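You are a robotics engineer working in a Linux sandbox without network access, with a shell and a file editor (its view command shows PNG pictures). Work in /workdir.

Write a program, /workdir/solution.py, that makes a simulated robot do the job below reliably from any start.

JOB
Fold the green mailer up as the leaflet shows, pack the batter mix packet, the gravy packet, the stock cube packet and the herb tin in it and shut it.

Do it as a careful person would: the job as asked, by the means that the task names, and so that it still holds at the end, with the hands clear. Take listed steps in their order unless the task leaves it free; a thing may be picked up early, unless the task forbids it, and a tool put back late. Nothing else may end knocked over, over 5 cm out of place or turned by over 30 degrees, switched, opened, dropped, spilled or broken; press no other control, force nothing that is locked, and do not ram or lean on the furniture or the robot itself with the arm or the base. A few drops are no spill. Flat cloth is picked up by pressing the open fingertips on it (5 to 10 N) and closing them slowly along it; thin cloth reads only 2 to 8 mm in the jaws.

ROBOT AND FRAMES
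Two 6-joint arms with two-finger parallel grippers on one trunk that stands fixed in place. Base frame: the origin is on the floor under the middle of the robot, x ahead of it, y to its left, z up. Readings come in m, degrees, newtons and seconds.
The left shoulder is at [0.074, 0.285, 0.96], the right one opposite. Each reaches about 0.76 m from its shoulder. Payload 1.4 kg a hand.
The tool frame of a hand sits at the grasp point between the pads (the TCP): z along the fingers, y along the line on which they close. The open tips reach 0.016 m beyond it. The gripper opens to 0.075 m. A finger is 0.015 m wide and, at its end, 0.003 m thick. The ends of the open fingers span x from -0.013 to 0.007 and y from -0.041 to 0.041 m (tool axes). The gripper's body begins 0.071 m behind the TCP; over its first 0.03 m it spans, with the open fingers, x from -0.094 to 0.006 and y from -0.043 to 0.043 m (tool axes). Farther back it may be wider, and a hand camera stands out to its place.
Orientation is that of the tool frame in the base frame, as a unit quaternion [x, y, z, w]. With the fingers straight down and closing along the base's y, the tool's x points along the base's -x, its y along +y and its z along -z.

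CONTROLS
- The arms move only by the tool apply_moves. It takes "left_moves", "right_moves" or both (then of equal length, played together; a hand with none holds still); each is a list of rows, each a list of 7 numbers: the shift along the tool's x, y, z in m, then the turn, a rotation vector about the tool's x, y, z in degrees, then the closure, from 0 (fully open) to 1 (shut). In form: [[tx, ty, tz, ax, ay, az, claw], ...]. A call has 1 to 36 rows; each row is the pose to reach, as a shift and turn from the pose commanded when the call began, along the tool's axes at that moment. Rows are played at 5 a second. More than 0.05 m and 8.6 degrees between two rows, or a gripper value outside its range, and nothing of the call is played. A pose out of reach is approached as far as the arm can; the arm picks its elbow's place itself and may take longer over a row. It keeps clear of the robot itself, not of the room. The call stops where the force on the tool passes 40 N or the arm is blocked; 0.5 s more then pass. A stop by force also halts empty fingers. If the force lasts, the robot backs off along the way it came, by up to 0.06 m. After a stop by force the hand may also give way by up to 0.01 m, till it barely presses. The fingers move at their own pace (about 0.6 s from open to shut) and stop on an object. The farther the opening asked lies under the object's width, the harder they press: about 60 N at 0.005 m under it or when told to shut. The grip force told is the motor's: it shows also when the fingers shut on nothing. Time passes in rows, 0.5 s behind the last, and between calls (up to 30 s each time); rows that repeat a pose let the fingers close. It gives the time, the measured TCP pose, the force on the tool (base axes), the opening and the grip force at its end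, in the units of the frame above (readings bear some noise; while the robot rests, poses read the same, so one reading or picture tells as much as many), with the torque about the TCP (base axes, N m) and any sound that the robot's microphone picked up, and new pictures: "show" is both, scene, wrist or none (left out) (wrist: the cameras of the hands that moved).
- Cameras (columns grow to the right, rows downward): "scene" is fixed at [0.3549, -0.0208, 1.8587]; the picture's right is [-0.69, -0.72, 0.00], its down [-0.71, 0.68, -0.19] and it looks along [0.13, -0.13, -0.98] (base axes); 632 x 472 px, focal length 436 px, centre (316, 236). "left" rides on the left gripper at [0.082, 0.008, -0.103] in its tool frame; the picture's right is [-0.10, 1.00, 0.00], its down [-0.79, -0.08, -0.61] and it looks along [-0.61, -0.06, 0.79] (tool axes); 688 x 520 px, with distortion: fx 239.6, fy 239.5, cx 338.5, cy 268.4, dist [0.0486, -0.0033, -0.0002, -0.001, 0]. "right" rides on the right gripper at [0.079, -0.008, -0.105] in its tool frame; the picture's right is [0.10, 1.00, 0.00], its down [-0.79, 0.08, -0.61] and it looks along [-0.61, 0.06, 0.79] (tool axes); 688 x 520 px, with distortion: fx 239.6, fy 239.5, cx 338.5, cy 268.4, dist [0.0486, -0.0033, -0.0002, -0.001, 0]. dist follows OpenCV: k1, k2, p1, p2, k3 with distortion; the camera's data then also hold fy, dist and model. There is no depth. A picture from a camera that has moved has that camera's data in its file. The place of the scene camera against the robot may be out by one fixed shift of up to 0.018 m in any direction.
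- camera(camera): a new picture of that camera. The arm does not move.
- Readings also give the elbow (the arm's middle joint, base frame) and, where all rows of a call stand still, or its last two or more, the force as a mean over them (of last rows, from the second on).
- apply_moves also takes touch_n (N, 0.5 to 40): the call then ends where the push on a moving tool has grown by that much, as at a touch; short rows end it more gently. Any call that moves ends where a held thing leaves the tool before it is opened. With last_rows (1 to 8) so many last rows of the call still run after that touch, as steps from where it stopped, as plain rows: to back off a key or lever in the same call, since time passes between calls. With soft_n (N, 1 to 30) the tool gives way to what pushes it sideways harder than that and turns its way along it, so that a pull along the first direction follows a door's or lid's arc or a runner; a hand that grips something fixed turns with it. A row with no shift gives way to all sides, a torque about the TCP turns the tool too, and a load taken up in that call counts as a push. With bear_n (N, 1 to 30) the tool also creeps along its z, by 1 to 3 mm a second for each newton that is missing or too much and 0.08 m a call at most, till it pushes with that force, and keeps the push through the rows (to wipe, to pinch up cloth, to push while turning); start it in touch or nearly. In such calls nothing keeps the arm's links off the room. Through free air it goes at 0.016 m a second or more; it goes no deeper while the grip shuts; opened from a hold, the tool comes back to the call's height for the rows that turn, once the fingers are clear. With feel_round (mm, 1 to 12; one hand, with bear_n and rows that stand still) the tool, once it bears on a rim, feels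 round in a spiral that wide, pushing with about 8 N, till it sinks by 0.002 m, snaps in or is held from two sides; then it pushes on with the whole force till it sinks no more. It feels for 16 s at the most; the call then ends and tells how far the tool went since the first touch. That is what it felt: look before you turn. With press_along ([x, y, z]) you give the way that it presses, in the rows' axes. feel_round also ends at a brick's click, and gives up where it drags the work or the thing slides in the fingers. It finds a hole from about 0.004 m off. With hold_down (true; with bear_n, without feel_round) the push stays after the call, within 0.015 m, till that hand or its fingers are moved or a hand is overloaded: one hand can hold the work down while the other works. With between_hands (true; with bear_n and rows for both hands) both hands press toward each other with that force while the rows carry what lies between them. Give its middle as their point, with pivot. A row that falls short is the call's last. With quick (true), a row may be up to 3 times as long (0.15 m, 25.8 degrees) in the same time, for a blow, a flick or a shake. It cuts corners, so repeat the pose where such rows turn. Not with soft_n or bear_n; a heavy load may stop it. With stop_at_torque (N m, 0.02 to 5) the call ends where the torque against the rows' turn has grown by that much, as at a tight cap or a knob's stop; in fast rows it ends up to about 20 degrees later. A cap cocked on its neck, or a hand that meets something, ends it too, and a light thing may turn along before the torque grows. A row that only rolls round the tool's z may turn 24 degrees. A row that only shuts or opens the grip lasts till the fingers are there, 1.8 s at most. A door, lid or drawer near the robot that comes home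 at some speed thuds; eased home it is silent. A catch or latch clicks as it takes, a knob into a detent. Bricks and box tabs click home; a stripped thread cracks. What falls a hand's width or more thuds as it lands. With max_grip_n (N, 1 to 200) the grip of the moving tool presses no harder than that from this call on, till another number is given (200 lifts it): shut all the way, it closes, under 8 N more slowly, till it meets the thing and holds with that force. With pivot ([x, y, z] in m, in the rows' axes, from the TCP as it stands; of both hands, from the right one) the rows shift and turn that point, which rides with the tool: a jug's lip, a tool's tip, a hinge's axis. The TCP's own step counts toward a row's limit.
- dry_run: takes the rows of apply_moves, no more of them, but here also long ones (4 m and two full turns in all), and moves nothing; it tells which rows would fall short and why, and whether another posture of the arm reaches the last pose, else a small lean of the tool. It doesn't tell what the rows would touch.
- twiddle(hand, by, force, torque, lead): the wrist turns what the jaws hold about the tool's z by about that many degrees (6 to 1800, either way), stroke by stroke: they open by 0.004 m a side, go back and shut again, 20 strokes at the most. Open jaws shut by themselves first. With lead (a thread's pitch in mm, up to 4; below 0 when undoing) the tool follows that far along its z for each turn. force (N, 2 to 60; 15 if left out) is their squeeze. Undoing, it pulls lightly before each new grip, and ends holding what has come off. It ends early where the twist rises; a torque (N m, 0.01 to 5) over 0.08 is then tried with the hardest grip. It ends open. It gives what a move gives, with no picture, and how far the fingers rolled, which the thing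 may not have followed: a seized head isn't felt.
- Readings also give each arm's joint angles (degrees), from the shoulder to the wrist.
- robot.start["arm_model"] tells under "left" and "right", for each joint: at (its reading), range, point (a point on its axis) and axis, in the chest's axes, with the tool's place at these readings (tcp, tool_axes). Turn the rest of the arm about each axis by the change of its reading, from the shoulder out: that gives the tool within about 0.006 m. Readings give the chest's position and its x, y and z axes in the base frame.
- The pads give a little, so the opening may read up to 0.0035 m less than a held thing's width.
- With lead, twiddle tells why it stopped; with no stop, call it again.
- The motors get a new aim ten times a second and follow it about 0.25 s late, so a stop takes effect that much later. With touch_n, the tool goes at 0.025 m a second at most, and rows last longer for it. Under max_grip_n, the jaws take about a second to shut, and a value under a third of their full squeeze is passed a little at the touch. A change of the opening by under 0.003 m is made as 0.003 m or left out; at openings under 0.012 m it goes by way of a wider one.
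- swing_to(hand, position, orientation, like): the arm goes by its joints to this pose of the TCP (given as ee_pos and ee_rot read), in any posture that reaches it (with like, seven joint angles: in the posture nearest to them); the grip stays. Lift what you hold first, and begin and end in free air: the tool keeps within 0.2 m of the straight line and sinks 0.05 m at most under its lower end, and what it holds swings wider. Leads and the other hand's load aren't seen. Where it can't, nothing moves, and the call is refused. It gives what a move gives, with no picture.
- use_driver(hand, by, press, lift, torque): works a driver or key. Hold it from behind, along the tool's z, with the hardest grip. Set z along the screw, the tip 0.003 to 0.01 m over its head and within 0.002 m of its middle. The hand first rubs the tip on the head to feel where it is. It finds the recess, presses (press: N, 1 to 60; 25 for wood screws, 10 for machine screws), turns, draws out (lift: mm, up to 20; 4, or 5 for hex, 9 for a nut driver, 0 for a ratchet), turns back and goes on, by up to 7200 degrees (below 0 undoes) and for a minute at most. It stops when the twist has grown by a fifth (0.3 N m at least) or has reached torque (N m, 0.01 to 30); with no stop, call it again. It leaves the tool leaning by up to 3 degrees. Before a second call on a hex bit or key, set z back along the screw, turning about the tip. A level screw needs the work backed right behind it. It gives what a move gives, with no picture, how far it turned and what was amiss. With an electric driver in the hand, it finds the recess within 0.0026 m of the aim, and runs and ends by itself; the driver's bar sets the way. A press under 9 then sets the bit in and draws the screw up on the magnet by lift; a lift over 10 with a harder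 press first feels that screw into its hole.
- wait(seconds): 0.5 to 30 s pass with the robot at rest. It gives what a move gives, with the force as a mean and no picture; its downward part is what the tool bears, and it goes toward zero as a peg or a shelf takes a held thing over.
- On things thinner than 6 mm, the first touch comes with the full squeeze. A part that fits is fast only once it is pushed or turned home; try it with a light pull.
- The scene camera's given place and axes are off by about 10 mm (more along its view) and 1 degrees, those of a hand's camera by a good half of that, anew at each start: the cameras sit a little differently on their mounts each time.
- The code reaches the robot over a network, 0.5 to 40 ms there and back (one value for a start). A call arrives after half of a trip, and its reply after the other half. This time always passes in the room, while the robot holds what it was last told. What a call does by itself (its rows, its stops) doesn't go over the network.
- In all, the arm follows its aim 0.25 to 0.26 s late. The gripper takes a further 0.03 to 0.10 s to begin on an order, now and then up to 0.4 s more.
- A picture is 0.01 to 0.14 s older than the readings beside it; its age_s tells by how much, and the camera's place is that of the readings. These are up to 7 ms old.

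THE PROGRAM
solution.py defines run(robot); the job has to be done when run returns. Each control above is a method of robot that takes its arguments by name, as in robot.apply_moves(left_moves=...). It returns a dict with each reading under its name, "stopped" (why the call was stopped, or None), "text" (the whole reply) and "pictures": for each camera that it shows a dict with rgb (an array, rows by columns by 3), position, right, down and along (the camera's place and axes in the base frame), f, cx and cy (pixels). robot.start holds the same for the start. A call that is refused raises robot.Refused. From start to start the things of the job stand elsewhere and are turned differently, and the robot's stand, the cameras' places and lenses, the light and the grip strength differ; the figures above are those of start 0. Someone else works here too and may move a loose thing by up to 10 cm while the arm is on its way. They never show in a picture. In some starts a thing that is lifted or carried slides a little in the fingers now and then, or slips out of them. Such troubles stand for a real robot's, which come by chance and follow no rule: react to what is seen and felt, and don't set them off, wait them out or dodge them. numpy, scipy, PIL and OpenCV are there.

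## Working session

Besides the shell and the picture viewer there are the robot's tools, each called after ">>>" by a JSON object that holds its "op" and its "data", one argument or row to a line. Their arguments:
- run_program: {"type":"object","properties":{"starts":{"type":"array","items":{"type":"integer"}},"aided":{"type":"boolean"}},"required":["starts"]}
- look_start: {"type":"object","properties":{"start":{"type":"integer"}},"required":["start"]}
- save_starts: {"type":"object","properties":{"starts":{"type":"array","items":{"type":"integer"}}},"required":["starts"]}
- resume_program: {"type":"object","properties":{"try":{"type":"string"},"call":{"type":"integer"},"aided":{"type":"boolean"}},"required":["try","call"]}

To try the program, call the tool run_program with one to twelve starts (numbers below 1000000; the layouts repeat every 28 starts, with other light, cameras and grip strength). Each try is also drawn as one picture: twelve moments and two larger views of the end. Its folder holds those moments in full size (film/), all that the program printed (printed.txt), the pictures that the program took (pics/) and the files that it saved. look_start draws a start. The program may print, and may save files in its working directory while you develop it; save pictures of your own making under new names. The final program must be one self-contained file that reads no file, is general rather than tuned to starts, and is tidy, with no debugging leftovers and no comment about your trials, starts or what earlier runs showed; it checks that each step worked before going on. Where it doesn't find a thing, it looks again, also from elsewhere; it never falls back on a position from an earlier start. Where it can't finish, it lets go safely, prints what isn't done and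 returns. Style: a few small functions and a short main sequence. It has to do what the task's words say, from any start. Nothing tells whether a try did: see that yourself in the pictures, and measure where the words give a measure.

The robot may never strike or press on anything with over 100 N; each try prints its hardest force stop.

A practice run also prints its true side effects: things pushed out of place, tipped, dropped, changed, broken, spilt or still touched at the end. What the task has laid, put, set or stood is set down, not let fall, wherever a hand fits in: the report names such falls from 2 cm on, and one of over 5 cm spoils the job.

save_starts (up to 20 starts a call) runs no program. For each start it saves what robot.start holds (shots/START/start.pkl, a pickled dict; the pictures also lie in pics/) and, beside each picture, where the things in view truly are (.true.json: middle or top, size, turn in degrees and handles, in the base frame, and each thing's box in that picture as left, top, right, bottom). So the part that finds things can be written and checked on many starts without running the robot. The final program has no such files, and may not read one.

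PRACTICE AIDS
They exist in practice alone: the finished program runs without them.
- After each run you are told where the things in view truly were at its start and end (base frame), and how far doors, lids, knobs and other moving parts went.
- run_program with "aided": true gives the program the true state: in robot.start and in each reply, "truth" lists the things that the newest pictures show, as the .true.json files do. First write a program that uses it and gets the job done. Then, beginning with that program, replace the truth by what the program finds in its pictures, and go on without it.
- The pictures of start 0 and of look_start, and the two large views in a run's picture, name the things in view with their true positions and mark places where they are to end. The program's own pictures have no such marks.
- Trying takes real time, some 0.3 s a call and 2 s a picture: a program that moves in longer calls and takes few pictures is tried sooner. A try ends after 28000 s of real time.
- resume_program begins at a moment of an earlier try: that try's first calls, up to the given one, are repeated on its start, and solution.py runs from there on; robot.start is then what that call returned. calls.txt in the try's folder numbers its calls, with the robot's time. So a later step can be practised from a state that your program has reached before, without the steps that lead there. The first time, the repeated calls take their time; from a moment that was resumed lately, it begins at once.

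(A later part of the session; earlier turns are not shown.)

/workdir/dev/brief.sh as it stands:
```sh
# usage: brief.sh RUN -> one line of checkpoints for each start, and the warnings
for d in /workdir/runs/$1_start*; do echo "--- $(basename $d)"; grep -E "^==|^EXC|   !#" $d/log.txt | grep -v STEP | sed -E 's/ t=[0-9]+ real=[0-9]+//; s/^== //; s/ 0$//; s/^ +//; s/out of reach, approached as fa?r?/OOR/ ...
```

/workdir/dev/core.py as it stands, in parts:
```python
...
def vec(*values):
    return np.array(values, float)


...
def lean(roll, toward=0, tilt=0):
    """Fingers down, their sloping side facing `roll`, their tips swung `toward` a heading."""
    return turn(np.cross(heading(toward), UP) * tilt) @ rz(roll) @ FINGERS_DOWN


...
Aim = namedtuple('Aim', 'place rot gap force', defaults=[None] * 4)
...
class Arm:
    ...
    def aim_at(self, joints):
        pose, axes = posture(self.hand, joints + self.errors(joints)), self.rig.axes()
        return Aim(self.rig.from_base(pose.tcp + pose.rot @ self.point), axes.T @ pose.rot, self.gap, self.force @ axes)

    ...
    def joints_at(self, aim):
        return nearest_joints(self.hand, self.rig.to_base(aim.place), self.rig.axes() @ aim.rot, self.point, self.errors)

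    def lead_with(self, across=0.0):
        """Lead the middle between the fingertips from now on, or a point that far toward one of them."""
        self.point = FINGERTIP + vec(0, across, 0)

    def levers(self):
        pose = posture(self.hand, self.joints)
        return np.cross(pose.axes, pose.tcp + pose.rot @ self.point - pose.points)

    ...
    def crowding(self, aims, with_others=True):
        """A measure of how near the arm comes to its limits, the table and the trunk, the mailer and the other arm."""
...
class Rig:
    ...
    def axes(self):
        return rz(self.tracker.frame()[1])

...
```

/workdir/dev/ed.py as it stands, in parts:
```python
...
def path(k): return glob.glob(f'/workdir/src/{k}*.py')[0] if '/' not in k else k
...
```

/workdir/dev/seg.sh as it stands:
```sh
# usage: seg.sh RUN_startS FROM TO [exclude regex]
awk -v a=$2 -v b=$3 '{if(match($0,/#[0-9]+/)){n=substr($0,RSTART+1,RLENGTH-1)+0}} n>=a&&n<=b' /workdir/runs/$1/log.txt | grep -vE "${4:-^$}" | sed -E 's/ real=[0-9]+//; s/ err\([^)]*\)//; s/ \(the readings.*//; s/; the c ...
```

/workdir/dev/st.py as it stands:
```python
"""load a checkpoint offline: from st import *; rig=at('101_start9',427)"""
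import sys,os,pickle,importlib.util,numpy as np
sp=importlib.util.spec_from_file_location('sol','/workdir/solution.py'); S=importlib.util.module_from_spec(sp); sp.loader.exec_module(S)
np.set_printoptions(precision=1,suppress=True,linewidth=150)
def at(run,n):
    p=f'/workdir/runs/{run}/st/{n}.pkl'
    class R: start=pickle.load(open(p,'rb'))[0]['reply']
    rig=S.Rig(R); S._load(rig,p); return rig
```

```bash
cd /workdir; cat > dev/b2.sh <<'E'
# only what departs from the plain run
bash /workdir/dev/brief.sh $1 52 | sed -E 's/#[0-9]+ (slide_blank|raise_front|lift_front_edge|lift_lid|pinch_up_wing|raise_back|fold_flaps [RL]|fold_side [RL]|crease_side [RL]|set_back R|flatten_wing L|carry_mailer|swing_lid_shut|crease_tuck|pack_item [a-z ]{5})\|/./g; s/!#[0-9]+ heard click, click\|/cc/g; s/stopped stopped in row [0-9]+/stop/g; s/!#[0-9]+ GAP ?/G/g' | cut -c1-${2:-500} | paste - -
E
bash dev/b2.sh 132
```

```text
--- 132_start100	.#48 slide_blank 1|.......G8|G8|...cc...cc...........!#914 stop (left hand): the held|#944 END|
--- 132_start102	.#38 slide_blank 1|..........cc...cc.............!#934 stop (left hand): the held|!#936 stop (right hand): the fo|#948 swing_lid_shut 1|#995 END|
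--- 132_start103	.....G6|G3|....G7|G3|G3|G4|G-2|G-3|G-3|...G6|cc...!#444 stop (left hand): the forc|#456 crease_side L 1|cc..........!#902 stop (left hand): the held|#933 END|
--- 132_start104	.#41 slide_blank 1|#64 slide_blank 2|#86 slide_blank 3|#108 slide_blank 4|....#145 pinch_up_wing 1|!#168 R hand OOR row 2 (row 2: the arm would meet th|!#170 R hand OOR row 3 (row 3: the arm would meet th|!#172 R hand OOR row 2 (row 2: the arm would meet th|!#174 R hand OOR row 2 (row 2: the arm would meet th|!#178 R hand OOR row 2 (row 2: the arm would meet th|!#180 R hand OOR row 1 (row 1: the arm would meet th|!#182 R hand OOR row 1 (row 1: the arm would meet th|!#184 R hand OOR row 1 (row 1:
--- 132_start60	.#50 slide_blank 1|..........cc...cc..........#911 END|
--- 132_start73	.....#58 pinch_up_wing 1|.......cc...cc......!#716 stop (right hand): the hel|#725 pack_item herb  1|.......!#991 stop (left hand): the held|!#993 stop (left hand): the held|#1023 END|
--- 132_start79	.#51 slide_blank 1|..........cc...cc..........!#882 stop (left hand): the held|#913 END|
--- 132_start81	.#43 slide_blank 1|..........cc....cc.............#983 END|
--- 132_start83	.....G8|..#266 fold_flaps R 1|.G7|G7|....cc....cc..........!#955 stop (left hand): the held|#986 END|
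--- 132_start90	.#42 slide_blank 1|....#78 pinch_up_wing 1|......cc...cc..........!#896 stop (left hand): the held|#927 END|
--- 132_start96	...........cc...cc...#611 pack_item stock 1|..........!#1001 stop (left hand): the hel|#1032 END|
--- 132_start98	............cc...cc.............!#963 stop (left hand): the held|#994 END|
```

```bash
cd /workdir; bash dev/seg.sh 132_start102 918 962 | cut -c1-150; echo; bash dev/seg.sh 132_start103 425 450 | cut -c1-150; echo;  awk '/raise_front 0/{exit} 1' runs/132_start104/log.txt | sed -E 's/ real=[0-9]+//' | cut -c1-170
```

```text
#920 bear_down r(104 25 62) e(2 0 -6) F(1 -1 0) g0 
#921 bear_down r(104 25 61) e(3 0 -7) F(1 2 8) g0 
#922 hold_right_wall r(105 23 58) e(4 -2 -10) F(3 0 18) g0 
#923 travel<approach l(27 95 249) e(2 -4 -2) F(0 -2 0) g64 IK!2
#924 LOOK l 0.83 d(0 0 -4)
#926 swing_lid_shut l(25 86 222) e(0 0 -1) F(0 3 0) g64 
#933 swing_lid_shut l(24 84 175) e(-1 12 4) F(-1 -3 5) g64 Tk=141 
   !#934 stopped stopped in row 8 (left hand): the held thing left the tool
#935 swing_lid_shut l(20 35 146) e(-5 -10 -12) F(0 3 0) g36 Lid=8 Tk=143 
   !#936 stopped stopped in row 11 (right hand): the force on the tool passed its limit at 95 N
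#936 swing_lid_shut l(19 -8 138) e(0 0 0) F(-1 -2 1) g36 M+(-1 -19 1 t0) Lid=27 Tk=138 
#939 withdraw<let_go l(2 -19 217) e(-1 1 -7) F(1 0 -1) g63 M+(-1 -4 -1 t0) Lid=11 Tk=78 
#942 travel<stand_back l(-166 -18 171) e(4 -8 1) F(1 -2 0) g0 M+(-34 -26 -15 t0) Tk=83 
#944 travel<stand_back r(229 -61 148) e(-1 1 -2) F(-1 2 1) g0 Lid=14 
#948 LOOK slr 0.76 at(351 222 -104) Lid~14/14 Tk~84/82
== #948 swing_lid_shut 1 t=1268
#950 LOOK r 0.90 d(3 -1 -1)
#952 bear_down r(101 25 79) e(0 0 1) F(1 -1 0) g0 
#955 bear_down r(103 25 64) e(1 0 -4) F(0 0 4) g0 
#956 bear_down r(104 25 62) e(2 0 -6) F(0 1 8) g0 
#957 hold_right_wall r(107 23 58) e(5 -2 -10) F(2 1 18) g0 
#959 LOOK l 0.68 d(1 -1 2)
#961 swing_lid_shut l(26 41 196) e(1 0 -2) F(0 1 0) g64 

#425 grip_front r(46 -74 39) e(1 -7 -2) F(-3 2 10) g2 M+(3 -1 -1 t2) 
#427 LOOK l 0.83 d(-5 4 -2)
#431 flatten_wing l(-139 100 147) e(-1 0 -1) F(0 -3 0) g0 B=85 Lid=-6 LW=-18 
#433 flatten_wing l(-174 4 171) e(-4 4 6) F(-1 3 0) g0 B=88 Lid=-1 LW=-4 
#436 LOOK sl 0.79 at(371 175 -89) LW~-6/-4
== #436 crease_side left 0 t=606
#438 LOOK l 0.91 d(0 -1 0)
#440 crease_side l(-263 -35 10) e(-1 0 0) F(1 -2 2) g0 
#443 tip_up r(41 -43 81) e(1 2 -1) F(2 -2 1) g2 M+(3 9 0 t17) 
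   !#444 stopped stopped in row 3 (left hand): the force on the tool passed its limit at 40 N
#444 crease_side l(-249 -38 10) e(0 0 0) F(1 -1 -1) g0 M+(1 0 0 t17) 
#445 withdraw<let_go l(-249 -38 10) e(0 0 0) F(1 -1 1) g0 M+(0 0 0 t17) 
#446 withdraw<let_go l(-306 -36 71) e(-3 2 -3) F(-1 1 0) g0 M+(0 0 0 t17) IK!8
#447 withdraw<let_go r(41 -43 82) e(0 0 0) F(0 0 0) g2 M+(0 0 0 t17) 
#449 withdraw<let_go r(80 -25 151) e(3 -1 -7) F(0 1 -1) g30 M+(0 -4 0 t0) 

#8 LOOK slr 0.96 at(337 194 -94) err(-3 -1 -1)
#13 LOOK slr 0.94 at(335 192 -94) err(-5 -3 -1)
#18 LOOK slr 0.97 at(338 189 -94) err(-2 -6 -1)
== #18 STEP lay it within reach t=25
== #18 slide_blank 0 t=25
#23 LOOK slr 0.95 at(337 189 -94) err(-3 -6 -1)
#26 touch_down l(-184 -84 14) e(1 -1 -2) F(-1 -1 1) g0 r(187 82 12) e(2 -1 -4) F(0 0 0) g0 
#27 touch_down l(-184 -86 2) e(1 -3 2) F(0 -1 10) g0 r(191 76 -12) e(6 -7 -12) F(-1 2 9) g0 
#28 lead l(-172 -72 3) e(-1 -3 0) F(0 -2 3) g0 r(187 74 -12) e(16 5 3) F(3 2 6) g0 
#29 lead l(-179 -68 3) e(8 -2 0) F(1 -2 2) g0 r(186 74 -12) e(33 -4 3) F(7 0 7) g0 
#30 lead l(-196 -59 4) e(10 2 0) F(2 -3 3) g0 r(176 73 -13) e(57 -15 3) F(11 -2 10) g0 M+(-11 2 -2 t0) 
#31 lead l(-214 -56 4) e(11 4 0) F(3 -3 3) g0 r(171 74 -13) e(74 -29 2) F(13 -3 13) g0 M+(-9 -2 -2 t0) 
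#32 lead l(-230 -54 4) e(12 4 0) F(2 -2 4) g0 r(171 75 -14) e(92 -46 1) F(14 -6 17) g0 M+(-11 -3 -1 t0) 
#33 lead l(-236 -54 4) e(11 4 0) F(2 -3 4) g0 r(171 75 -15) e(97 -51 1) F(15 -8 18) g0 M+(-4 -2 0 t0) 
#34 lead l(-236 -54 4) e(11 5 0) F(2 0 3) g0 r(171 75 -15) e(97 -51 1) F(15 -7 18) g0 
#35 lead l(-236 -54 4) e(11 5 0) F(2 -1 4) g0 r(170 75 -15) e(97 -51 1) F(15 -7 19) g0 
#36 slide_blank l(-243 -66 57) e(5 0 -3) F(0 0 0) g0 r(108 120 53) e(5 3 -7) F(-1 0 -1) g0 
#41 LOOK slr 0.98 at(337 225 -98) err(-3 -5 0)
== #41 slide_blank 1 t=55
#46 LOOK slr 0.95 at(337 225 -99) err(-3 -5 -1)
#49 touch_down l(-185 -83 14) e(0 0 -2) F(-1 0 1) g0 r(183 85 16) e(-2 2 0) F(0 -1 0) g0 
#50 touch_down l(-185 -84 2) e(0 -1 2) F(1 0 9) g0 r(193 77 -11) e(8 -6 -11) F(0 0 12) g0 
#51 lead l(-173 -74 3) e(-2 -5 0) F(0 -3 3) g0 r(189 74 -11) e(18 5 3) F(4 2 5) g0 
#52 lead l(-175 -73 3) e(4 -4 0) F(1 -3 3) g0 r(190 75 -12) e(33 -8 3) F(9 -1 11) g0 
#53 lead l(-179 -69 3) e(10 -2 0) F(3 -3 3) g0 r(189 76 -13) e(63 -25 2) F(11 -3 12) g0 
#54 lead l(-190 -65 4) e(10 2 0) F(3 -2 4) g0 r(189 77 -14) e(81 -48 1) F(14 -6 17) g0 M+(-4 -1 -1 t0) 
#55 lead l(-195 -66 4) e(11 3 0) F(3 -1 3) g0 r(189 78 -14) e(90 -61 0) F(13 -7 22) g0 M+(-4 -2 0 t0) 
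#56 lead l(-196 -66 3) e(11 5 0) F(2 -1 2) g0 r(189 78 -14) e(90 -61 0) F(13 -7 20) g0 
#57 lead l(-197 -66 4) e(10 6 0) F(2 1 3) g0 r(189 78 -14) e(90 -61 0) F(12 -6 22) g0 
#58 lead l(-197 -66 4) e(10 7 0) F(1 3 4) g0 r(189 78 -14) e(90 -61 0) F(12 -7 18) g0 
#59 slide_blank l(-202 -79 55) e(5 1 -5) F(0 1 0) g0 r(132 131 54) e(4 1 -6) F(1 -1 0) g0 
#64 LOOK slr 0.98 at(337 233 -99) err(-2 -5 0)
== #64 slide_blank 2 t=82
#69 LOOK slr 0.93 at(337 233 -100) err(-2 -5 -1)
#72 touch_down l(-185 -84 14) e(0 -1 -2) F(-1 0 1) g0 r(186 83 14) e(1 0 -2) F(1 -1 1) g0 
#73 touch_down l(-185 -82 1) e(0 1 1) F(1 0 11) g0 r(192 79 -11) e(7 -4 -11) F(-1 1 10) g0 
#74 lead l(-175 -74 3) e(-4 -5 0) F(-1 -3 4) g0 r(188 74 -11) e(17 5 3) F(3 3 9) g0 
#75 lead l(-176 -75 3) e(0 -5 0) F(1 -3 3) g0 r(188 76 -11) e(30 -8 3) F(6 -1 8) g0 
#76 lead l(-177 -73 3) e(5 -5 0) F(2 -4 3) g0 r(188 77 -13) e(57 -27 1) F(11 -4 14) g0 
#77 lead l(-181 -70 3) e(9 -3 0) F(2 -2 4) g0 r(188 78 -14) e(76 -52 0) F(12 -7 16) g0 
#78 lead l(-183 -70 3) e(11 -2 0) F(3 -2 3) g0 r(189 80 -14) e(83 -62 0) F(13 -8 18) g0 
#79 lead l(-183 -70 3) e(13 -1 0) F(3 0 3) g0 r(189 80 -14) e(83 -62 0) F(14 -8 18) g0 
#80 lead l(-184 -70 3) e(15 0 0) F(4 -2 2) g0 r(189 80 -14) e(83 -62 0) F(13 -8 17) g0 
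#81 slide_blank l(-194 -80 56) e(3 2 -4) F(0 0 -1) g0 r(137 133 52) e(3 0 -8) F(0 0 -2) g0 
#86 LOOK slr 0.98 at(337 233 -99) err(-2 -5 0)
== #86 slide_blank 3 t=108
#91 LOOK slr 0.93 at(337 233 -100) err(-2 -5 -1)
#94 touch_down l(-185 -83 15) e(0 0 -1) F(-1 -1 2) g0 r(185 84 15) e(0 1 -1) F(-1 0 1) g0 
#95 touch_down l(-184 -85 2) e(1 -2 2) F(1 0 9) g0 r(192 78 -11) e(7 -5 -11) F(-1 0 11) g0 
#96 lead l(-171 -74 3) e(0 -5 0) F(0 -3 2) g0 r(188 73 -11) e(17 4 3) F(6 2 7) g0 
#97 lead l(-173 -74 3) e(4 -5 0) F(1 -3 3) g0 r(188 74 -11) e(30 -10 3) F(8 -2 10) g0 
#98 lead l(-175 -72 3) e(8 -4 0) F(2 -3 2) g0 r(188 76 -12) e(57 -29 2) F(10 -4 13) g0 
#99 lead l(-179 -70 3) e(12 -2 0) F(2 -1 4) g0 r(188 78 -14) e(76 -53 1) F(12 -7 17) g0 
#100 lead l(-184 -69 3) e(13 0 0) F(2 -3 2) g0 r(188 78 -14) e(83 -63 0) F(13 -7 19) g0 
#101 lead l(-184 -69 3) e(14 2 0) F(3 0 2) g0 r(188 78 -14) e(83 -63 0) F(13 -8 19) g0 
#102 lead l(-186 -69 3) e(14 3 0) F(3 -2 3) g0 r(188 78 -14) e(82 -63 0) F(13 -8 18) g0 
#103 slide_blank l(-194 -80 57) e(3 2 -3) F(1 1 0) g0 r(136 132 53) e(2 -1 -7) F(0 0 0) g0 
#108 LOOK slr 0.98 at(338 234 -99) err(-2 -5 0)
== #108 slide_blank 4 t=134
#113 LOOK slr 0.94 at(338 234 -99) err(-2 -5 0)
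#116 touch_down l(-184 -84 15) e(1 -1 -1) F(1 -1 1) g0 r(186 84 14) e(1 1 -2) F(0 1 0) g0 
#117 touch_down l(-186 -82 1) e(-1 1 1) F(1 2 9) g0 r(193 79 -11) e(8 -4 -11) F(0 0 10) g0 
#118 lead l(-174 -74 2) e(-3 -5 0) F(-1 -3 4) g0 r(189 75 -11) e(18 6 3) F(6 2 7) g0 
#119 lead l(-175 -75 3) e(1 -6 0) F(1 -4 3) g0 r(190 76 -11) e(31 -8 3) F(8 -2 9) g0 
#120 lead l(-176 -72 3) e(6 -5 0) F(2 -3 3) g0 r(189 77 -12) e(59 -26 2) F(11 -4 13) g0 
#121 lead l(-180 -69 3) e(10 -2 0) F(3 -2 2) g0 r(189 79 -13) e(77 -51 1) F(12 -5 16) g0 
#122 lead l(-182 -69 3) e(12 0 0) F(3 -2 3) g0 r(189 79 -14) e(82 -61 0) F(13 -9 18) g0 
#123 lead l(-183 -69 3) e(13 1 0) F(2 -2 2) g0 r(189 79 -14) e(82 -61 0) F(13 -7 18) g0 
#124 lead l(-184 -69 3) e(14 2 0) F(4 -2 3) g0 r(189 79 -14) e(82 -61 0) F(13 -7 18) g0 
#125 slide_blank l(-191 -81 56) e(5 2 -4) F(0 0 -1) g0 r(138 132 55) e(3 0 -5) F(0 -1 -2) g0 
#130 LOOK slr 0.98 at(338 234 -99) err(-2 -5 0)
== #130 STEP fold the front wall t=160
```

```bash
cd /workdir; bash dev/seg.sh 132_start79 880 915 | cut -c1-130; python3 - <<'E'
import re,glob,numpy as np
rows=[]
pat=r'([lr])\((\S+) (\S+) (\S+)\) e\((\S+) (\S+) (\S+)\) F\((\S+) (\S+) (\S+)\)'
for f in glob.glob('/workdir/runs/1[23][128]_*/log.txt'):
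    L=open(f).read().split('\n')
    for i,l in enumerate(L):
        if ' lead ' in l and 'touch_down' in L[i-1]:
            j=i
            while ' lead ' in L[j]: j+=1
            for k in (0,1):
                g=lambda s:[float(x) for x in re.findall(pat,s)[k][1:]]
                a,b=g(L[i-1]),g(l); lag=max(np.hypot(*g(x)[3:5]) for x in L[i:j])
                rows.append((k,a[2],a[8],b[2],b[8],lag))
R=np.array(rows)
for k in (0,1):
  for lo,hi in((-20,-8),(-8,-5),(-5,-3),(-3,-1),(-1,1),(1,9)):
    m=(R[:,0]==k)&(R[:,1]>lo)&(R[:,1]<=hi)
    if m.any(): print(k,lo,hi,m.sum(),R[m,1:].mean(0).round(1),R[m,1:].std(0).round(1),(R[m,5]>40).sum())
E
```

```text
#881 swing_lid_shut l(23 82 172) e(-2 10 1) F(0 -3 4) g64 Tk=144 
   !#882 stopped stopped in row 8 (left hand): the held thing left the tool
#883 swing_lid_shut l(21 40 145) e(-4 -4 -13) F(0 4 1) g38 B=91 Lid=3 
#884 swing_lid_shut l(18 -33 96) e(-7 -1 -4) F(1 3 1) g37 M+(0 -3 1 t0) Lid=62 Tk=128 
#885 swing_lid_shut l(19 -49 77) e(-6 7 -6) F(-1 -1 2) g60 Lid=85 Tk=94 
#886 swing_lid_shut l(18 -64 63) e(-7 1 -4) F(-1 2 9) g75 Lid=91 Tk=89 
#897 LOOK slr 0.85 at(385 183 -89) Lid~87/91 Tk~94/89
#899 LOOK l 0.77 d(-1 0 0)
#901 bear_down l(-1 -45 80) e(-1 1 -3) F(0 0 1) g0 
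#904 bear_down l(-2 -48 69) e(-2 -3 -3) F(-1 -1 1) g0 
#905 bear_down l(-7 -50 63) e(-7 -5 -10) F(-1 1 10) g0 
#913 LOOK slr 0.82 at(385 183 -89)
== #913 END t=1229
0 -8 -5 1 [-7.  7. -8.  6. 20.] [0. 0. 0. 0. 0.] 0
0 -5 -3 2 [-3.   6.5 -1.5  4.  27.1] [ 0.   0.5  0.5  0.  13. ] 1
0 -3 -1 7 [-1.1  7.3 -0.4  4.3 48.5] [ 0.3  1.   0.5  1.5 42. ] 2
0 -1 1 17 [ 0.8  8.7  2.4  3.2 53.2] [ 0.4  1.2  0.8  1.1 40.4] 7
0 1 9 30 [ 3.7  9.3  5.2  2.1 30.6] [ 1.7  1.6  1.9  1.1 22.9] 8
1 -20 -8 7 [-11.1   7.4 -12.3   6.1  95.2] [ 1.1  4.8  2.1  1.6 17.3] 7
1 -8 -5 9 [-5.4  8.9 -5.1  4.4 35.6] [ 0.5  1.7  0.6  1.3 17.8] 3
1 -5 -3 5 [-3.4  8.8 -3.4  5.  24.5] [0.5 2.7 0.5 1.4 3.1] 0
1 -3 -1 10 [-1.3  8.9 -0.6  4.5 29.5] [0.5 2.3 1.  1.1 6.9] 2
1 -1 1 7 [ 0.6  7.7  1.4  3.9 35. ] [ 0.5  1.   0.9  1.9 27.6] 2
1 1 9 18 [ 4.3  9.8  6.3  2.9 27.4] [ 1.6  1.7  3.8  1.6 17.1] 4
```

```bash
cd /workdir; cat > /tmp/t3.py <<'E'
import sys; sys.path.insert(0,'/workdir/dev')
from st import *
rig=at('132_start79',897 if False else max(int(x[:-4]) for x in os.listdir('/workdir/runs/132_start79/st') if int(x[:-4])<880))
a=rig.right; a.lead_with()
for tilt,tw in((38,175),(32,165),(30,160),(28,150)):
  aim=S.Aim(S.vec(101.5,25,68),S.lean(90,tw,tilt),0)
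  a.joints=a.joints_at(aim); print(tilt,tw,a.joints,'crowd',round(a.crowding([aim])))
  for F in ((0,0,-18),(0,0,-13),(-2.6,0,-13),(-3,0,-15),(-3,1.5,-15)):
    q=a.joints+a.levers()@(rig.axes()@S.vec(*F))/S.JOINT_STIFFNESS
    print('  ',F,a.aim_at(q).place)
E
python3 /tmp/t3.py; for d in runs/12[378]_* runs/13*; do grep -h "hold_right_wall r" $d/log.txt | grep -v withdraw | sed -E 's/.*r\(([0-9-]+) [0-9-]+ ([0-9-]+)\).*/\1,\2/' | tr '\n' ' '; done; echo; python3 - <<'E'
import re,glob,numpy as np
pat=r'([lr])\((\S+) (\S+) (\S+)\) e\((\S+) (\S+) (\S+)\) F\((\S+) (\S+) (\S+)\)'
n=0
for f in sorted(glob.glob('/workdir/runs/1[23][12378]_*/log.txt')):
    L=open(f).read().split('\n')
    for i,l in enumerate(L):
        if 'withdraw<hold_right_wall' in l: print(f[14:26],L[i-1][:70])
        if ' lead ' in l and 'touch_down' in L[i-1] and '13' in f[14:16] and '104' not in f:
            j=i
            while ' lead ' in L[j]: j+=1
            for k in (0,1):
                g=lambda s:[int(x) for x in re.findall(pat,s)[k][1:]]
                w=max((g(x) for x in L[i:j]),key=lambda v:np.hypot(*v[3:5]))
                if np.hypot(*w[3:5])>40: print(f[14:26],k,g(l)[:3],g(l)[8],w[3:],end=' | ')
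E
```

```text
38 175 [34.4 46.4 85.3 21.  62.3 45.5] crowd 728
   (0, 0, -18) [167.4 -17.8 -20.9]
   (0, 0, -13) [147.4  -4.1   1. ]
   (-2.6, 0, -13) [134.7  -2.6   6.8]
   (-3, 0, -15) [140.4  -7.4  -1.8]
   (-3, 1.5, -15) [140.1   4.1  -0.4]
32 165 [37.3 44.5 85.  23.3 71.8 46. ] crowd 710
   (0, 0, -18) [170.5 -23.7 -16.3]
   (0, 0, -13) [149.9  -8.6   4.1]
   (-2.6, 0, -13) [135.2  -6.7  10. ]
   (-3, 0, -15) [140.9 -12.    1.9]
   (-3, 1.5, -15) [140.1  -0.3   3.6]
30 160 [38.5 44.  84.7 24.2 75.5 46.3] crowd 705
   (0, 0, -18) [171.1 -25.7 -14.6]
   (0, 0, -13) [150.5 -10.2   5.2]
   (-2.6, 0, -13) [134.9  -8.1  11. ]
   (-3, 0, -15) [140.6 -13.7   3.2]
   (-3, 1.5, -15) [139.6  -1.9   5. ]
28 150 [40.5 43.  85.2 24.4 81.6 46.9] crowd 699
   (0, 0, -18) [172.1 -29.7 -12.8]
   (0, 0, -13) [151.4 -13.2   6.3]
   (-2.6, 0, -13) [134.6 -11.   12.1]
   (-3, 0, -15) [140.2 -17.    4.4]
   (-3, 1.5, -15) [139.   -5.3   6.5]
101,78 101,68 102,66 104,62 102,75 101,68 102,66 104,62 103,75 101,66 102,64 103,61 106,72 102,67 103,64 104,61 102,80 103,66 104,64 105,59 105,72 102,66 102,65 105,60 103,75 101,67 102,66 104,62 102,77 101,68 101,66 104,62 102,77 102,68 102,66 103,63 98,77 102,68 103,66 104,63 105,62 104,63 104,59 105,60 104,59 104,61 105,61 105,60 103,62 103,63 104,63 104,63 104,60 103,59 104,60 105,60 104,59 105,59 104,59 103,63 104,64 103,64 104,63 104,63 104,63 103,63 105,63 105,60 105,59 94,58 123,-4 96,57 99,60 119,0 100,57 105,62 105,62 104,62 105,60 104,61 105,62 105,60 103,62 104,63 103,61 104,60 102,61 105,60 104,62 105,60 103,63 104,63 105,61 105,61 102,63 104,63 106,59 106,58 104,60 103,60 105,59 105,59 103,61 104,61 105,59 105,58 107,58 103,62 102,61 103,63 104,63 104,61 104,61 104,62 103,62 104,62 105,62 104,59 101,57 105,60 104,61 103,61 105,62 106,60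 106,58 
128_start77/ #873 bear_down r(119 13 36) e(18 -12 -32) F(0 0 1) g0 
128_start77/ #884 bear_down r(109 15 42) e(11 -10 -26) F(1 0 1) g0 
128_start77/ #895 bear_down r(116 13 39) e(10 -12 -29) F(0 1 0) g0 
128_start77/ #896 withdraw<hold_right_wall r(111 19 48) e(5 -6 -20) F(0 -2 0) g0 
128_start77/ #936 hold_right_wall r(123 -13 -4) e(22 -37 -72) F(1 2 12) g0 
128_start77/ #937 withdraw<hold_right_wall r(109 12 21) e(7 -12 -47) F(0 0 -1) g0 
128_start77/ #1017 bear_down r(113 9 31) e(11 -16 -36) F(1 -1 0) g0 
128_start77/ #1018 withdraw<hold_right_wall r(106 15 34) e(4 -9 -33) F(0 0 -1) g0 
131_start60/ 0 [-104, 266, 2] 4 [-106, -43, -1, -16, -7, 23] | 131_start60/ 1 [174, -79, 7] 3 [19, -42, 1, 2, -8, 5] | 131_start60/ 0 [-176, 75, 2] 4 [-12, -45, 0, -3, -4, 4] | 131_start79/ 0 [-181, -78, 4] 3 [-89, 49, -4, -10, 7, 10] | 131_start79/ 1 [185, 79, 0] 4 [33, -23, 0, 5, -1, 7] | 131_start90/ 0 [-183, -80, -1] 5 [-73, 87, -2, -8, 9, 12] | 131_start90/ 1 [178, 73, 2] 3 [57, -54, -1, 8, -5, 9] | 131_start91/ 0 [-177, -78, 6] 3 [-74, 33, -5, -9, 2, 9] | 131_start95/ 1 [182, 77, -5] 7 [46, -56, 1, 7, -7, 13] | 132_start100 0 [-178, -75, 1] 2 [-80, 51, -1, -8, 4, 10] | 132_start100 1 [179, 76, 5] 2 [74, -33, -3, 8, -2, 10] | 132_start60/ 0 [-106, 268, 2] 5 [-102, -44, -1, -14, -6, 23] | 132_start60/ 1 [174, -76, 7] 3 [17, -41, 0, 2, -9, 4] | 132_start60/ 0 [-178, 77, 3] 2 [-13, -40, 0, -4, -4, 4] | 132_start79/ 0 [-181, -77, 4] 3 [-90, 48, -4, -10, 6, 10] | 132_start83/ 0 [-177, 76, -2] 4 [2, -40, 1, 0, -4, 1] | 132_start83/ #932 bear_down r(119 15 38) e(17 -10 -30) F(1 -1 1) g0 
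132_start90/ 0 [-184, -78, 0] 5 [-72, 88, -2, -9, 8, 12] | 132_start90/ 1 [180, 72, 2] 3 [57, -52, -1, 7, -5, 10] | 132_start98/ 1 [186, 79, -6] 6 [27, -33, 0, 6, -3, 8] | 
```

```bash
cd /workdir; wc -l src/*.py; diff -rq src src_132; cat dev/mk.sh; cat dev/ed.py
```

```text
  183 src/a_base.py
  125 src/b_model.py
  333 src/c_track.py
  323 src/d_rig.py
  704 src/e_fold.py
  255 src/f_pack.py
   27 src/g_main.py
 1950 total
# usage: bash dev/mk.sh ["python lines"]  -> development solution.py
cd /workdir; cat src/[a-z]_*.py > dev/core.py; cat dev/core.py dev/wrap.py > solution.py; echo "$1" >> solution.py
"""tiny edit helper: from ed import *; R('e_fold','old','new')"""
import glob
def path(k): return glob.glob(f'/workdir/src/{k}*.py')[0] if '/' not in k else k
def R(k,*pairs):
    p=path(k); s=open(p).read()
    for a,b in zip(pairs[::2],pairs[1::2]):
        if s.count(a)!=1: print('!! count',s.count(a),repr(a[:70]))
        s=s.replace(a,b)
    open(p,'w').write(s)
def D(k,start,end,new):
    "replace from start up to (not including) end"
    p=path(k); s=open(p).read(); a=s.index(start); b=s.index(end,a+1) if end else len(s); open(p,'w').write(s[:a]+new+s[b:])
```

```bash
cd /workdir; cat src/d_rig.py
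```

```text
# ---------------------------------------------------------------- moving the arms

Aim = namedtuple('Aim', 'place rot gap force', defaults=[None] * 4)
NO_FORCE = vec(0, 0, 0)
WATCHING = {'left': Aim(vec(-170, -10, 170), lean(150, 10, 35), 0),
            'right': Aim(vec(200, -40, 150), lean(160, 170, 30), 0)}


def between(a, b, share):
    return Aim(a.place + share * (b.place - a.place), blend(a.rot, b.rot, share),
               a.gap + share * (b.gap - a.gap), a.force + share * (b.force - a.force))


def shifted(aim, shift):
    return aim._replace(place=aim.place + shift)


def rows_needed(a, b, step, turn_step, force_step):
    return int(1 + 0.999 * max(np.linalg.norm(b.place - a.place) / step,
                               np.linalg.norm(turn_between(a.rot, b.rot)) / turn_step,
                               np.linalg.norm(b.force - a.force) / force_step))


def in_rows(starts, paths, *limits):
    """Cut the arms' paths into equally many rows. What an aim leaves out stays as it was."""
    rows = [starts]
    for k in range(max(map(len, paths.values()))):
        last = rows[-1]
        aims = {arm: Aim(*(old if new is None else np.array(new, float)
                           for old, new in zip(last[arm], path[min(k, len(path) - 1)])))
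                for arm, path in paths.items()}
        count = max(rows_needed(last[arm], aims[arm], *limits) for arm in aims)
        rows += [{arm: between(last[arm], aims[arm], (n + 1) / count) for arm in aims} for n in range(count)]
    return rows[1:]


class Arm:
    """Leads a point of the tool through aims in the mailer's frame. An aim's force is what the point should exert."""

    def __init__(self, rig, hand):
        self.rig, self.hand, self.side, self.post = rig, hand, SIDE[hand], WATCHING[hand]
        self.point, self.gap, self.adrift = FINGERTIP, min(self.opening(), FULL_GAP), False
        self.start_afresh()

    def start_afresh(self):
        self.joints = self.reading()
        self.told = Aim(*read_pose(self.rig.reply, self.hand), self.gap, NO_FORCE)
        self.force, self.trend, self.trim, self.anchor = NO_FORCE, np.zeros(6), np.zeros(6), None

    @property
    def other(self):
        return self.rig.arms[OTHER[self.hand]]

    def mirrored(self, x, y, z):
        """A place on this arm's side of the mailer."""
        return vec(self.side * x, y, z)

    def reading(self):
        return read_joints(self.rig.reply, self.hand)

    def opening(self):
        return self.rig.reply[self.hand + '_finger_gap'] * 1000

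    def is_pressing(self):
        return self.force.any()

    def is_carrying(self):
        return self.gap == 0 and self.opening() > 10

    def errors(self, joints):
        return self.rig.tracker.joint_errors(self.hand, joints)

    def aim_at(self, joints):
        pose, axes = posture(self.hand, joints + self.errors(joints)), self.rig.axes()
        return Aim(self.rig.from_base(pose.tcp + pose.rot @ self.point), axes.T @ pose.rot, self.gap, self.force @ axes)

    def aim(self):
        return self.aim_at(self.joints)

    def felt_place(self):
        return self.aim_at(self.reading()).place

    def from_shoulder(self, place):
        """How far off a place is, and in which direction."""
        away = place - self.rig.from_base(vec(60, -300 * self.side, 0))
        return np.hypot(*away[:2]), atan(away[1], away[0])

    def plain_joints(self, aim):
        return joints_for(self.hand, self.rig.to_base(aim.place - aim.rot @ self.point), self.rig.axes() @ aim.rot)

    def joints_at(self, aim):
        return nearest_joints(self.hand, self.rig.to_base(aim.place), self.rig.axes() @ aim.rot, self.point, self.errors)

    def lead_with(self, across=0.0):
        """Lead the middle between the fingertips from now on, or a point that far toward one of them."""
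        self.point = FINGERTIP + vec(0, across, 0)

    def levers(self):
        pose = posture(self.hand, self.joints)
        return np.cross(pose.axes, pose.tcp + pose.rot @ self.point - pose.points)

    def order(self, aim):
        """The pose to ask for, so that the soft, sticky joints bring the point to the aim."""
        joints = self.joints_at(aim)
        self.trend = np.clip(self.trend + np.clip((joints - self.joints) / 0.3, -1, 1), -1, 1)
        self.joints, self.gap, self.force = joints, aim.gap, self.rig.axes() @ aim.force
        return self.exerting(self.force)

    def exerting(self, force):
        friction = vec(0.35, 0.5 + 0.09 * abs(weight_torques(self.hand, self.joints)[1]), 0.6, 0.7, 0.65, 0.6)
        asked = self.joints + friction * self.trend + self.levers() @ force / JOINT_STIFFNESS + self.trim
        return Aim(*posture(self.hand, np.clip(asked, JOINT_LOW, JOINT_HIGH))[:2], self.gap, NO_FORCE)

    def hold_fast(self):
        """Keep the mailer here, against the other hand's pushes, till this hand is moved."""
        self.anchor = read_pose(self.rig.reply, self.hand)[0]

    def resist_drift(self):
        drift = (read_pose(self.rig.reply, self.hand)[0] - self.anchor) * LEVEL
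        self.force = np.clip(self.force - 0.2 * (drift - np.clip(drift, -1, 1)), vec(-8, -8, -30), 8)

    def catch_up(self, most):
        """Ask for more where a joint trails, up to what makes a force of `most`."""
        limit = most * np.linalg.norm(self.levers(), axis=1) / JOINT_STIFFNESS + 0.7
        self.trim = np.clip(self.trim + 0.7 * (self.joints - self.reading()), -limit, limit)

    def row(self, order):
        shift = (order.place - self.told.place) @ self.told.rot / 1000
        return np.r_[shift, turn_between(self.told.rot, order.rot), np.clip(1 - order.gap / FULL_GAP, 0, 1)].tolist()

    def move(self, *aims, **options):
        self.rig.move({self: aims}, **options)

    def grip(self, gap, force=None, rows=6):
        """Move the fingers alone."""
        self.gap = gap
        self.rig.play([{self: self.told._replace(gap=gap)}] * rows, force)

    def stay(self):
        """Tell the arm to stay where it is, so that it is known again what it was last told."""
        read = [self.rig.reply[self.hand + name] for name in ('_ee_pos', '_ee_rot', '_joint angles')]
        try:
            self.rig.robot.swing_to(hand=self.hand, position=read[0], orientation=read[1], like=read[2])
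            self.adrift = False
        except self.rig.robot.Refused:
            self.adrift = True

    def crowding(self, aims, with_others=True):
        """A measure of how near the arm comes to its limits, the table and the trunk, the mailer and the other arm."""
        shape, total = self.rig.tracker.shape(), 0
        others, other_radii = arm_balls(self.other.hand, self.other.joints, self.other.gap)
        for aim in aims:
            joints = self.plain_joints(aim)
            middles, radii = arm_balls(self.hand, joints, FULL_GAP if self.is_carrying() else aim.gap)
            distances = [middles[:, 2] - TABLE - 25, box_distance(middles, *TRUNK)]
            if with_others:
                distances += [shape.distance(middles), np.min(cdist(middles, others) - other_radii, axis=1)]
            room = np.min(distances - radii, axis=1)
            total += np.sum(np.maximum(25 - room, 0) ** 2) + 2 * np.clip(5 - joint_room(joints), 0, 14) ** 2
        return total

    def route(self, places, goal):
        """Aims through the places, the tool turning on the way as its joints would."""
        way = np.cumsum([0, *np.linalg.norm(np.diff(places, axis=0), axis=1) + 1])
        change = self.joints_at(goal) - self.joints
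        shares = np.union1d(np.linspace(0, 1, int(2 + max(way[-1] / 35, abs(change).max() / 12))), way / way[-1])
        return [Aim(vec(*(np.interp(share * way[-1], way, column) for column in np.transpose(places))),
                    self.aim_at(self.joints + share * change).rot, goal.gap if share > 0.3 else self.gap, NO_FORCE)
                for share in shares[1:]]

    def travel(self, goal):
        """Go through free air by the roomiest of a few ways."""
        start, end = self.aim().place, goal.place
        aside = self.mirrored(max(230, *self.side * vec(start[0], end[0])), -30, max(140, (start[2] + end[2]) / 2))
        wide = [vec(aside[0] + 70 * self.side, y, z + 40) for _, y, z in (start, end)]
        ways = [[], [aside], [start + 60 * UP, aside], [aside, end + 60 * UP], wide]
        for height in max(start[2], end[2]) + vec(0, 40, 90):
            ways.append([vec(*start[:2], height), vec(*end[:2], height)])
        routes = [self.route([start, *way, end], goal) for way in ways]
        touched = self.rig.touched
        self.move(*min(routes, key=lambda aims: self.crowding(aims) + 10 * len(aims)), step=40, turn_step=7.5, hold=2)
        self.rig.touched = touched

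    def approach(self, goal):
        """Go near the work, and take a closer look from there."""
        self.travel(goal)
        self.rig.glance(self.hand)

    def withdraw(self, gap=None, shift=75 * UP):
        """Ease off, let go, and draw back."""
        self.move(Aim(force=NO_FORCE), force_step=6, hold=2)
        if gap:
            self.grip(gap, rows=3)
        self.move(shifted(self.aim(), shift), hold=0)

    def stand_back(self, farther=0):
        self.lead_with()
        self.travel(shifted(self.post, farther * self.mirrored(1, 0, 0.7)))
        if self.adrift:
            self.stay()
            self.start_afresh()


class Rig:
    """The robot, and what it knows of the mailer."""

    def __init__(self, robot):
        self.robot, self.reply = robot, robot.start
        self.tracker, self.touched, self.unsure = Tracker(), False, []
        self.spot, self.listening_to, self.clicks, self.set_in = None, None, Counter(), {}
        self.arms = {hand: Arm(self, hand) for hand in SIDE}
        self.left, self.right = self.arms.values()

    def axes(self):
        return rz(self.tracker.frame()[1])

    def to_base(self, place):
        return self.tracker.frame()[0] + place @ self.axes().T

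    def from_base(self, place):
        return (place - self.tracker.frame()[0]) @ self.axes()

    def local(self, aim):
        """An aim in the base frame, with its height taken from the table, as one in the mailer's frame."""
        return aim._replace(place=self.from_base(aim.place + TABLE * UP), rot=self.axes().T @ aim.rot)

    def angle(self, crease):
        return self.tracker[crease][0]

    def shape(self, changes=()):
        """The mailer in its own frame, with some of its creases at other angles."""
        return Shape({**self.tracker.angles(), **dict(changes)})

    def view(self, camera):
        return View(camera, self.robot.camera(camera=camera)['pictures'][camera], self.reply)

    def lens(self, view):
        eye, axes = self.tracker.lens(view)[0]
        return Lens(self.from_base(eye), self.axes().T @ axes)

    def expect(self, crease, angle):
        """Take a crease to be at this angle, till the next full look has tried the others too."""
        self.tracker.assume(crease, angle, 8)
        self.unsure.append(crease)

    def glance(self, hand):
        view = self.view(hand)
        if not self.tracker.update([view], [], self.touched):
            self.touched = True
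            self.look()
        self.touched = False
        return view

    def look(self):
        """Fit the model to new pictures from the scene camera and from each hand that isn't pressing."""
        views = [self.view('scene')] + [self.view(hand) for hand, arm in self.arms.items() if not arm.is_pressing()]
        if not self.tracker.update(views, self.unsure, self.touched):
            raise Stopped("the pictures don't show the mailer as expected")
        self.touched, self.unsure = False, []
        return views

    def wait(self, seconds):
        self.note(self.robot.wait(seconds=seconds))

    def note(self, reply):
        self.reply = reply
        self.clicks[self.listening_to] += reply.get('heard', '').count('click')

    def send(self, orders, grip):
        """Send rows of orders. Gives those that were left undone, and why."""
        paths = {arm: [row[arm] for row in orders] for arm in orders[0]}
        orders = in_rows({arm: arm.told for arm in paths}, paths, 48, 8.4, 1)
        while orders:
            moves = {arm.hand + '_moves': [arm.row(row[arm]) for row in orders[:36]] for arm in paths}
            self.note(self.robot.apply_moves(**moves, **{'max_grip_n': grip} if grip else {}))
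            trouble = self.reply['stopped'] or ''.join(re.findall('out of reach.*', self.reply['text']))
            if trouble:
                rows = [*map(int, re.findall(r'row (\d+)', trouble)), len(orders)]
                return orders[min(rows) - 1:], trouble
            for arm in paths:
                arm.told = orders[:36][-1][arm]
            orders = orders[36:]
        return [], None

    def play(self, orders, grip=None):
        """Play rows of orders, going on after a passing hitch: card that gives in the jaws reads as a lost grip."""
        for _ in range(4):
            wanted = {arm: arm.told for arm in self.arms.values()}
            orders, trouble = self.send(orders, grip)
            if not trouble:
                return
            if self.reply['stopped']:
                orders = [{**wanted, **row} for row in orders]
                self.left.adrift = self.right.adrift = True
            else:
                for arm in orders[0]:
                    arm.stay()
            for arm, order in orders[0].items():
                arm.told = Aim(*read_pose(self.reply, arm.hand), order.gap, NO_FORCE)
            if 'left the tool' not in trouble and 'out of reach' not in trouble:
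                break
        for arm in orders[0]:
            arm.start_afresh()
        raise Stopped(trouble)

    def move(self, paths, step=25, turn_step=5, force_step=2, hold=1, track=0, most=4, keep=False, grip=None):
        """Lead the arms along their paths. With `track`, make up for their lag after every so many rows."""
        rows = in_rows({arm: arm.aim() for arm in paths}, paths, step, turn_step, force_step)
        rows += rows[-1:] * hold
        self.touched = True
        for arm in paths:
            arm.trim, arm.anchor = arm.trim * bool(track or keep), None
        holders = [arm for arm in self.arms.values() if arm.anchor is not None and not grip]
        for first in range(0, len(rows), track or len(rows)):
            self.play([{**{arm: arm.order(aim) for arm, aim in row.items()},
                        **{arm: arm.exerting(arm.force - arm.other.force * LEVEL) for arm in holders}}
                       for row in rows[first:][:track or None]], grip)
            for arm in paths if track else ():
                arm.catch_up(most)
            for arm in holders:
                arm.resist_drift()
```

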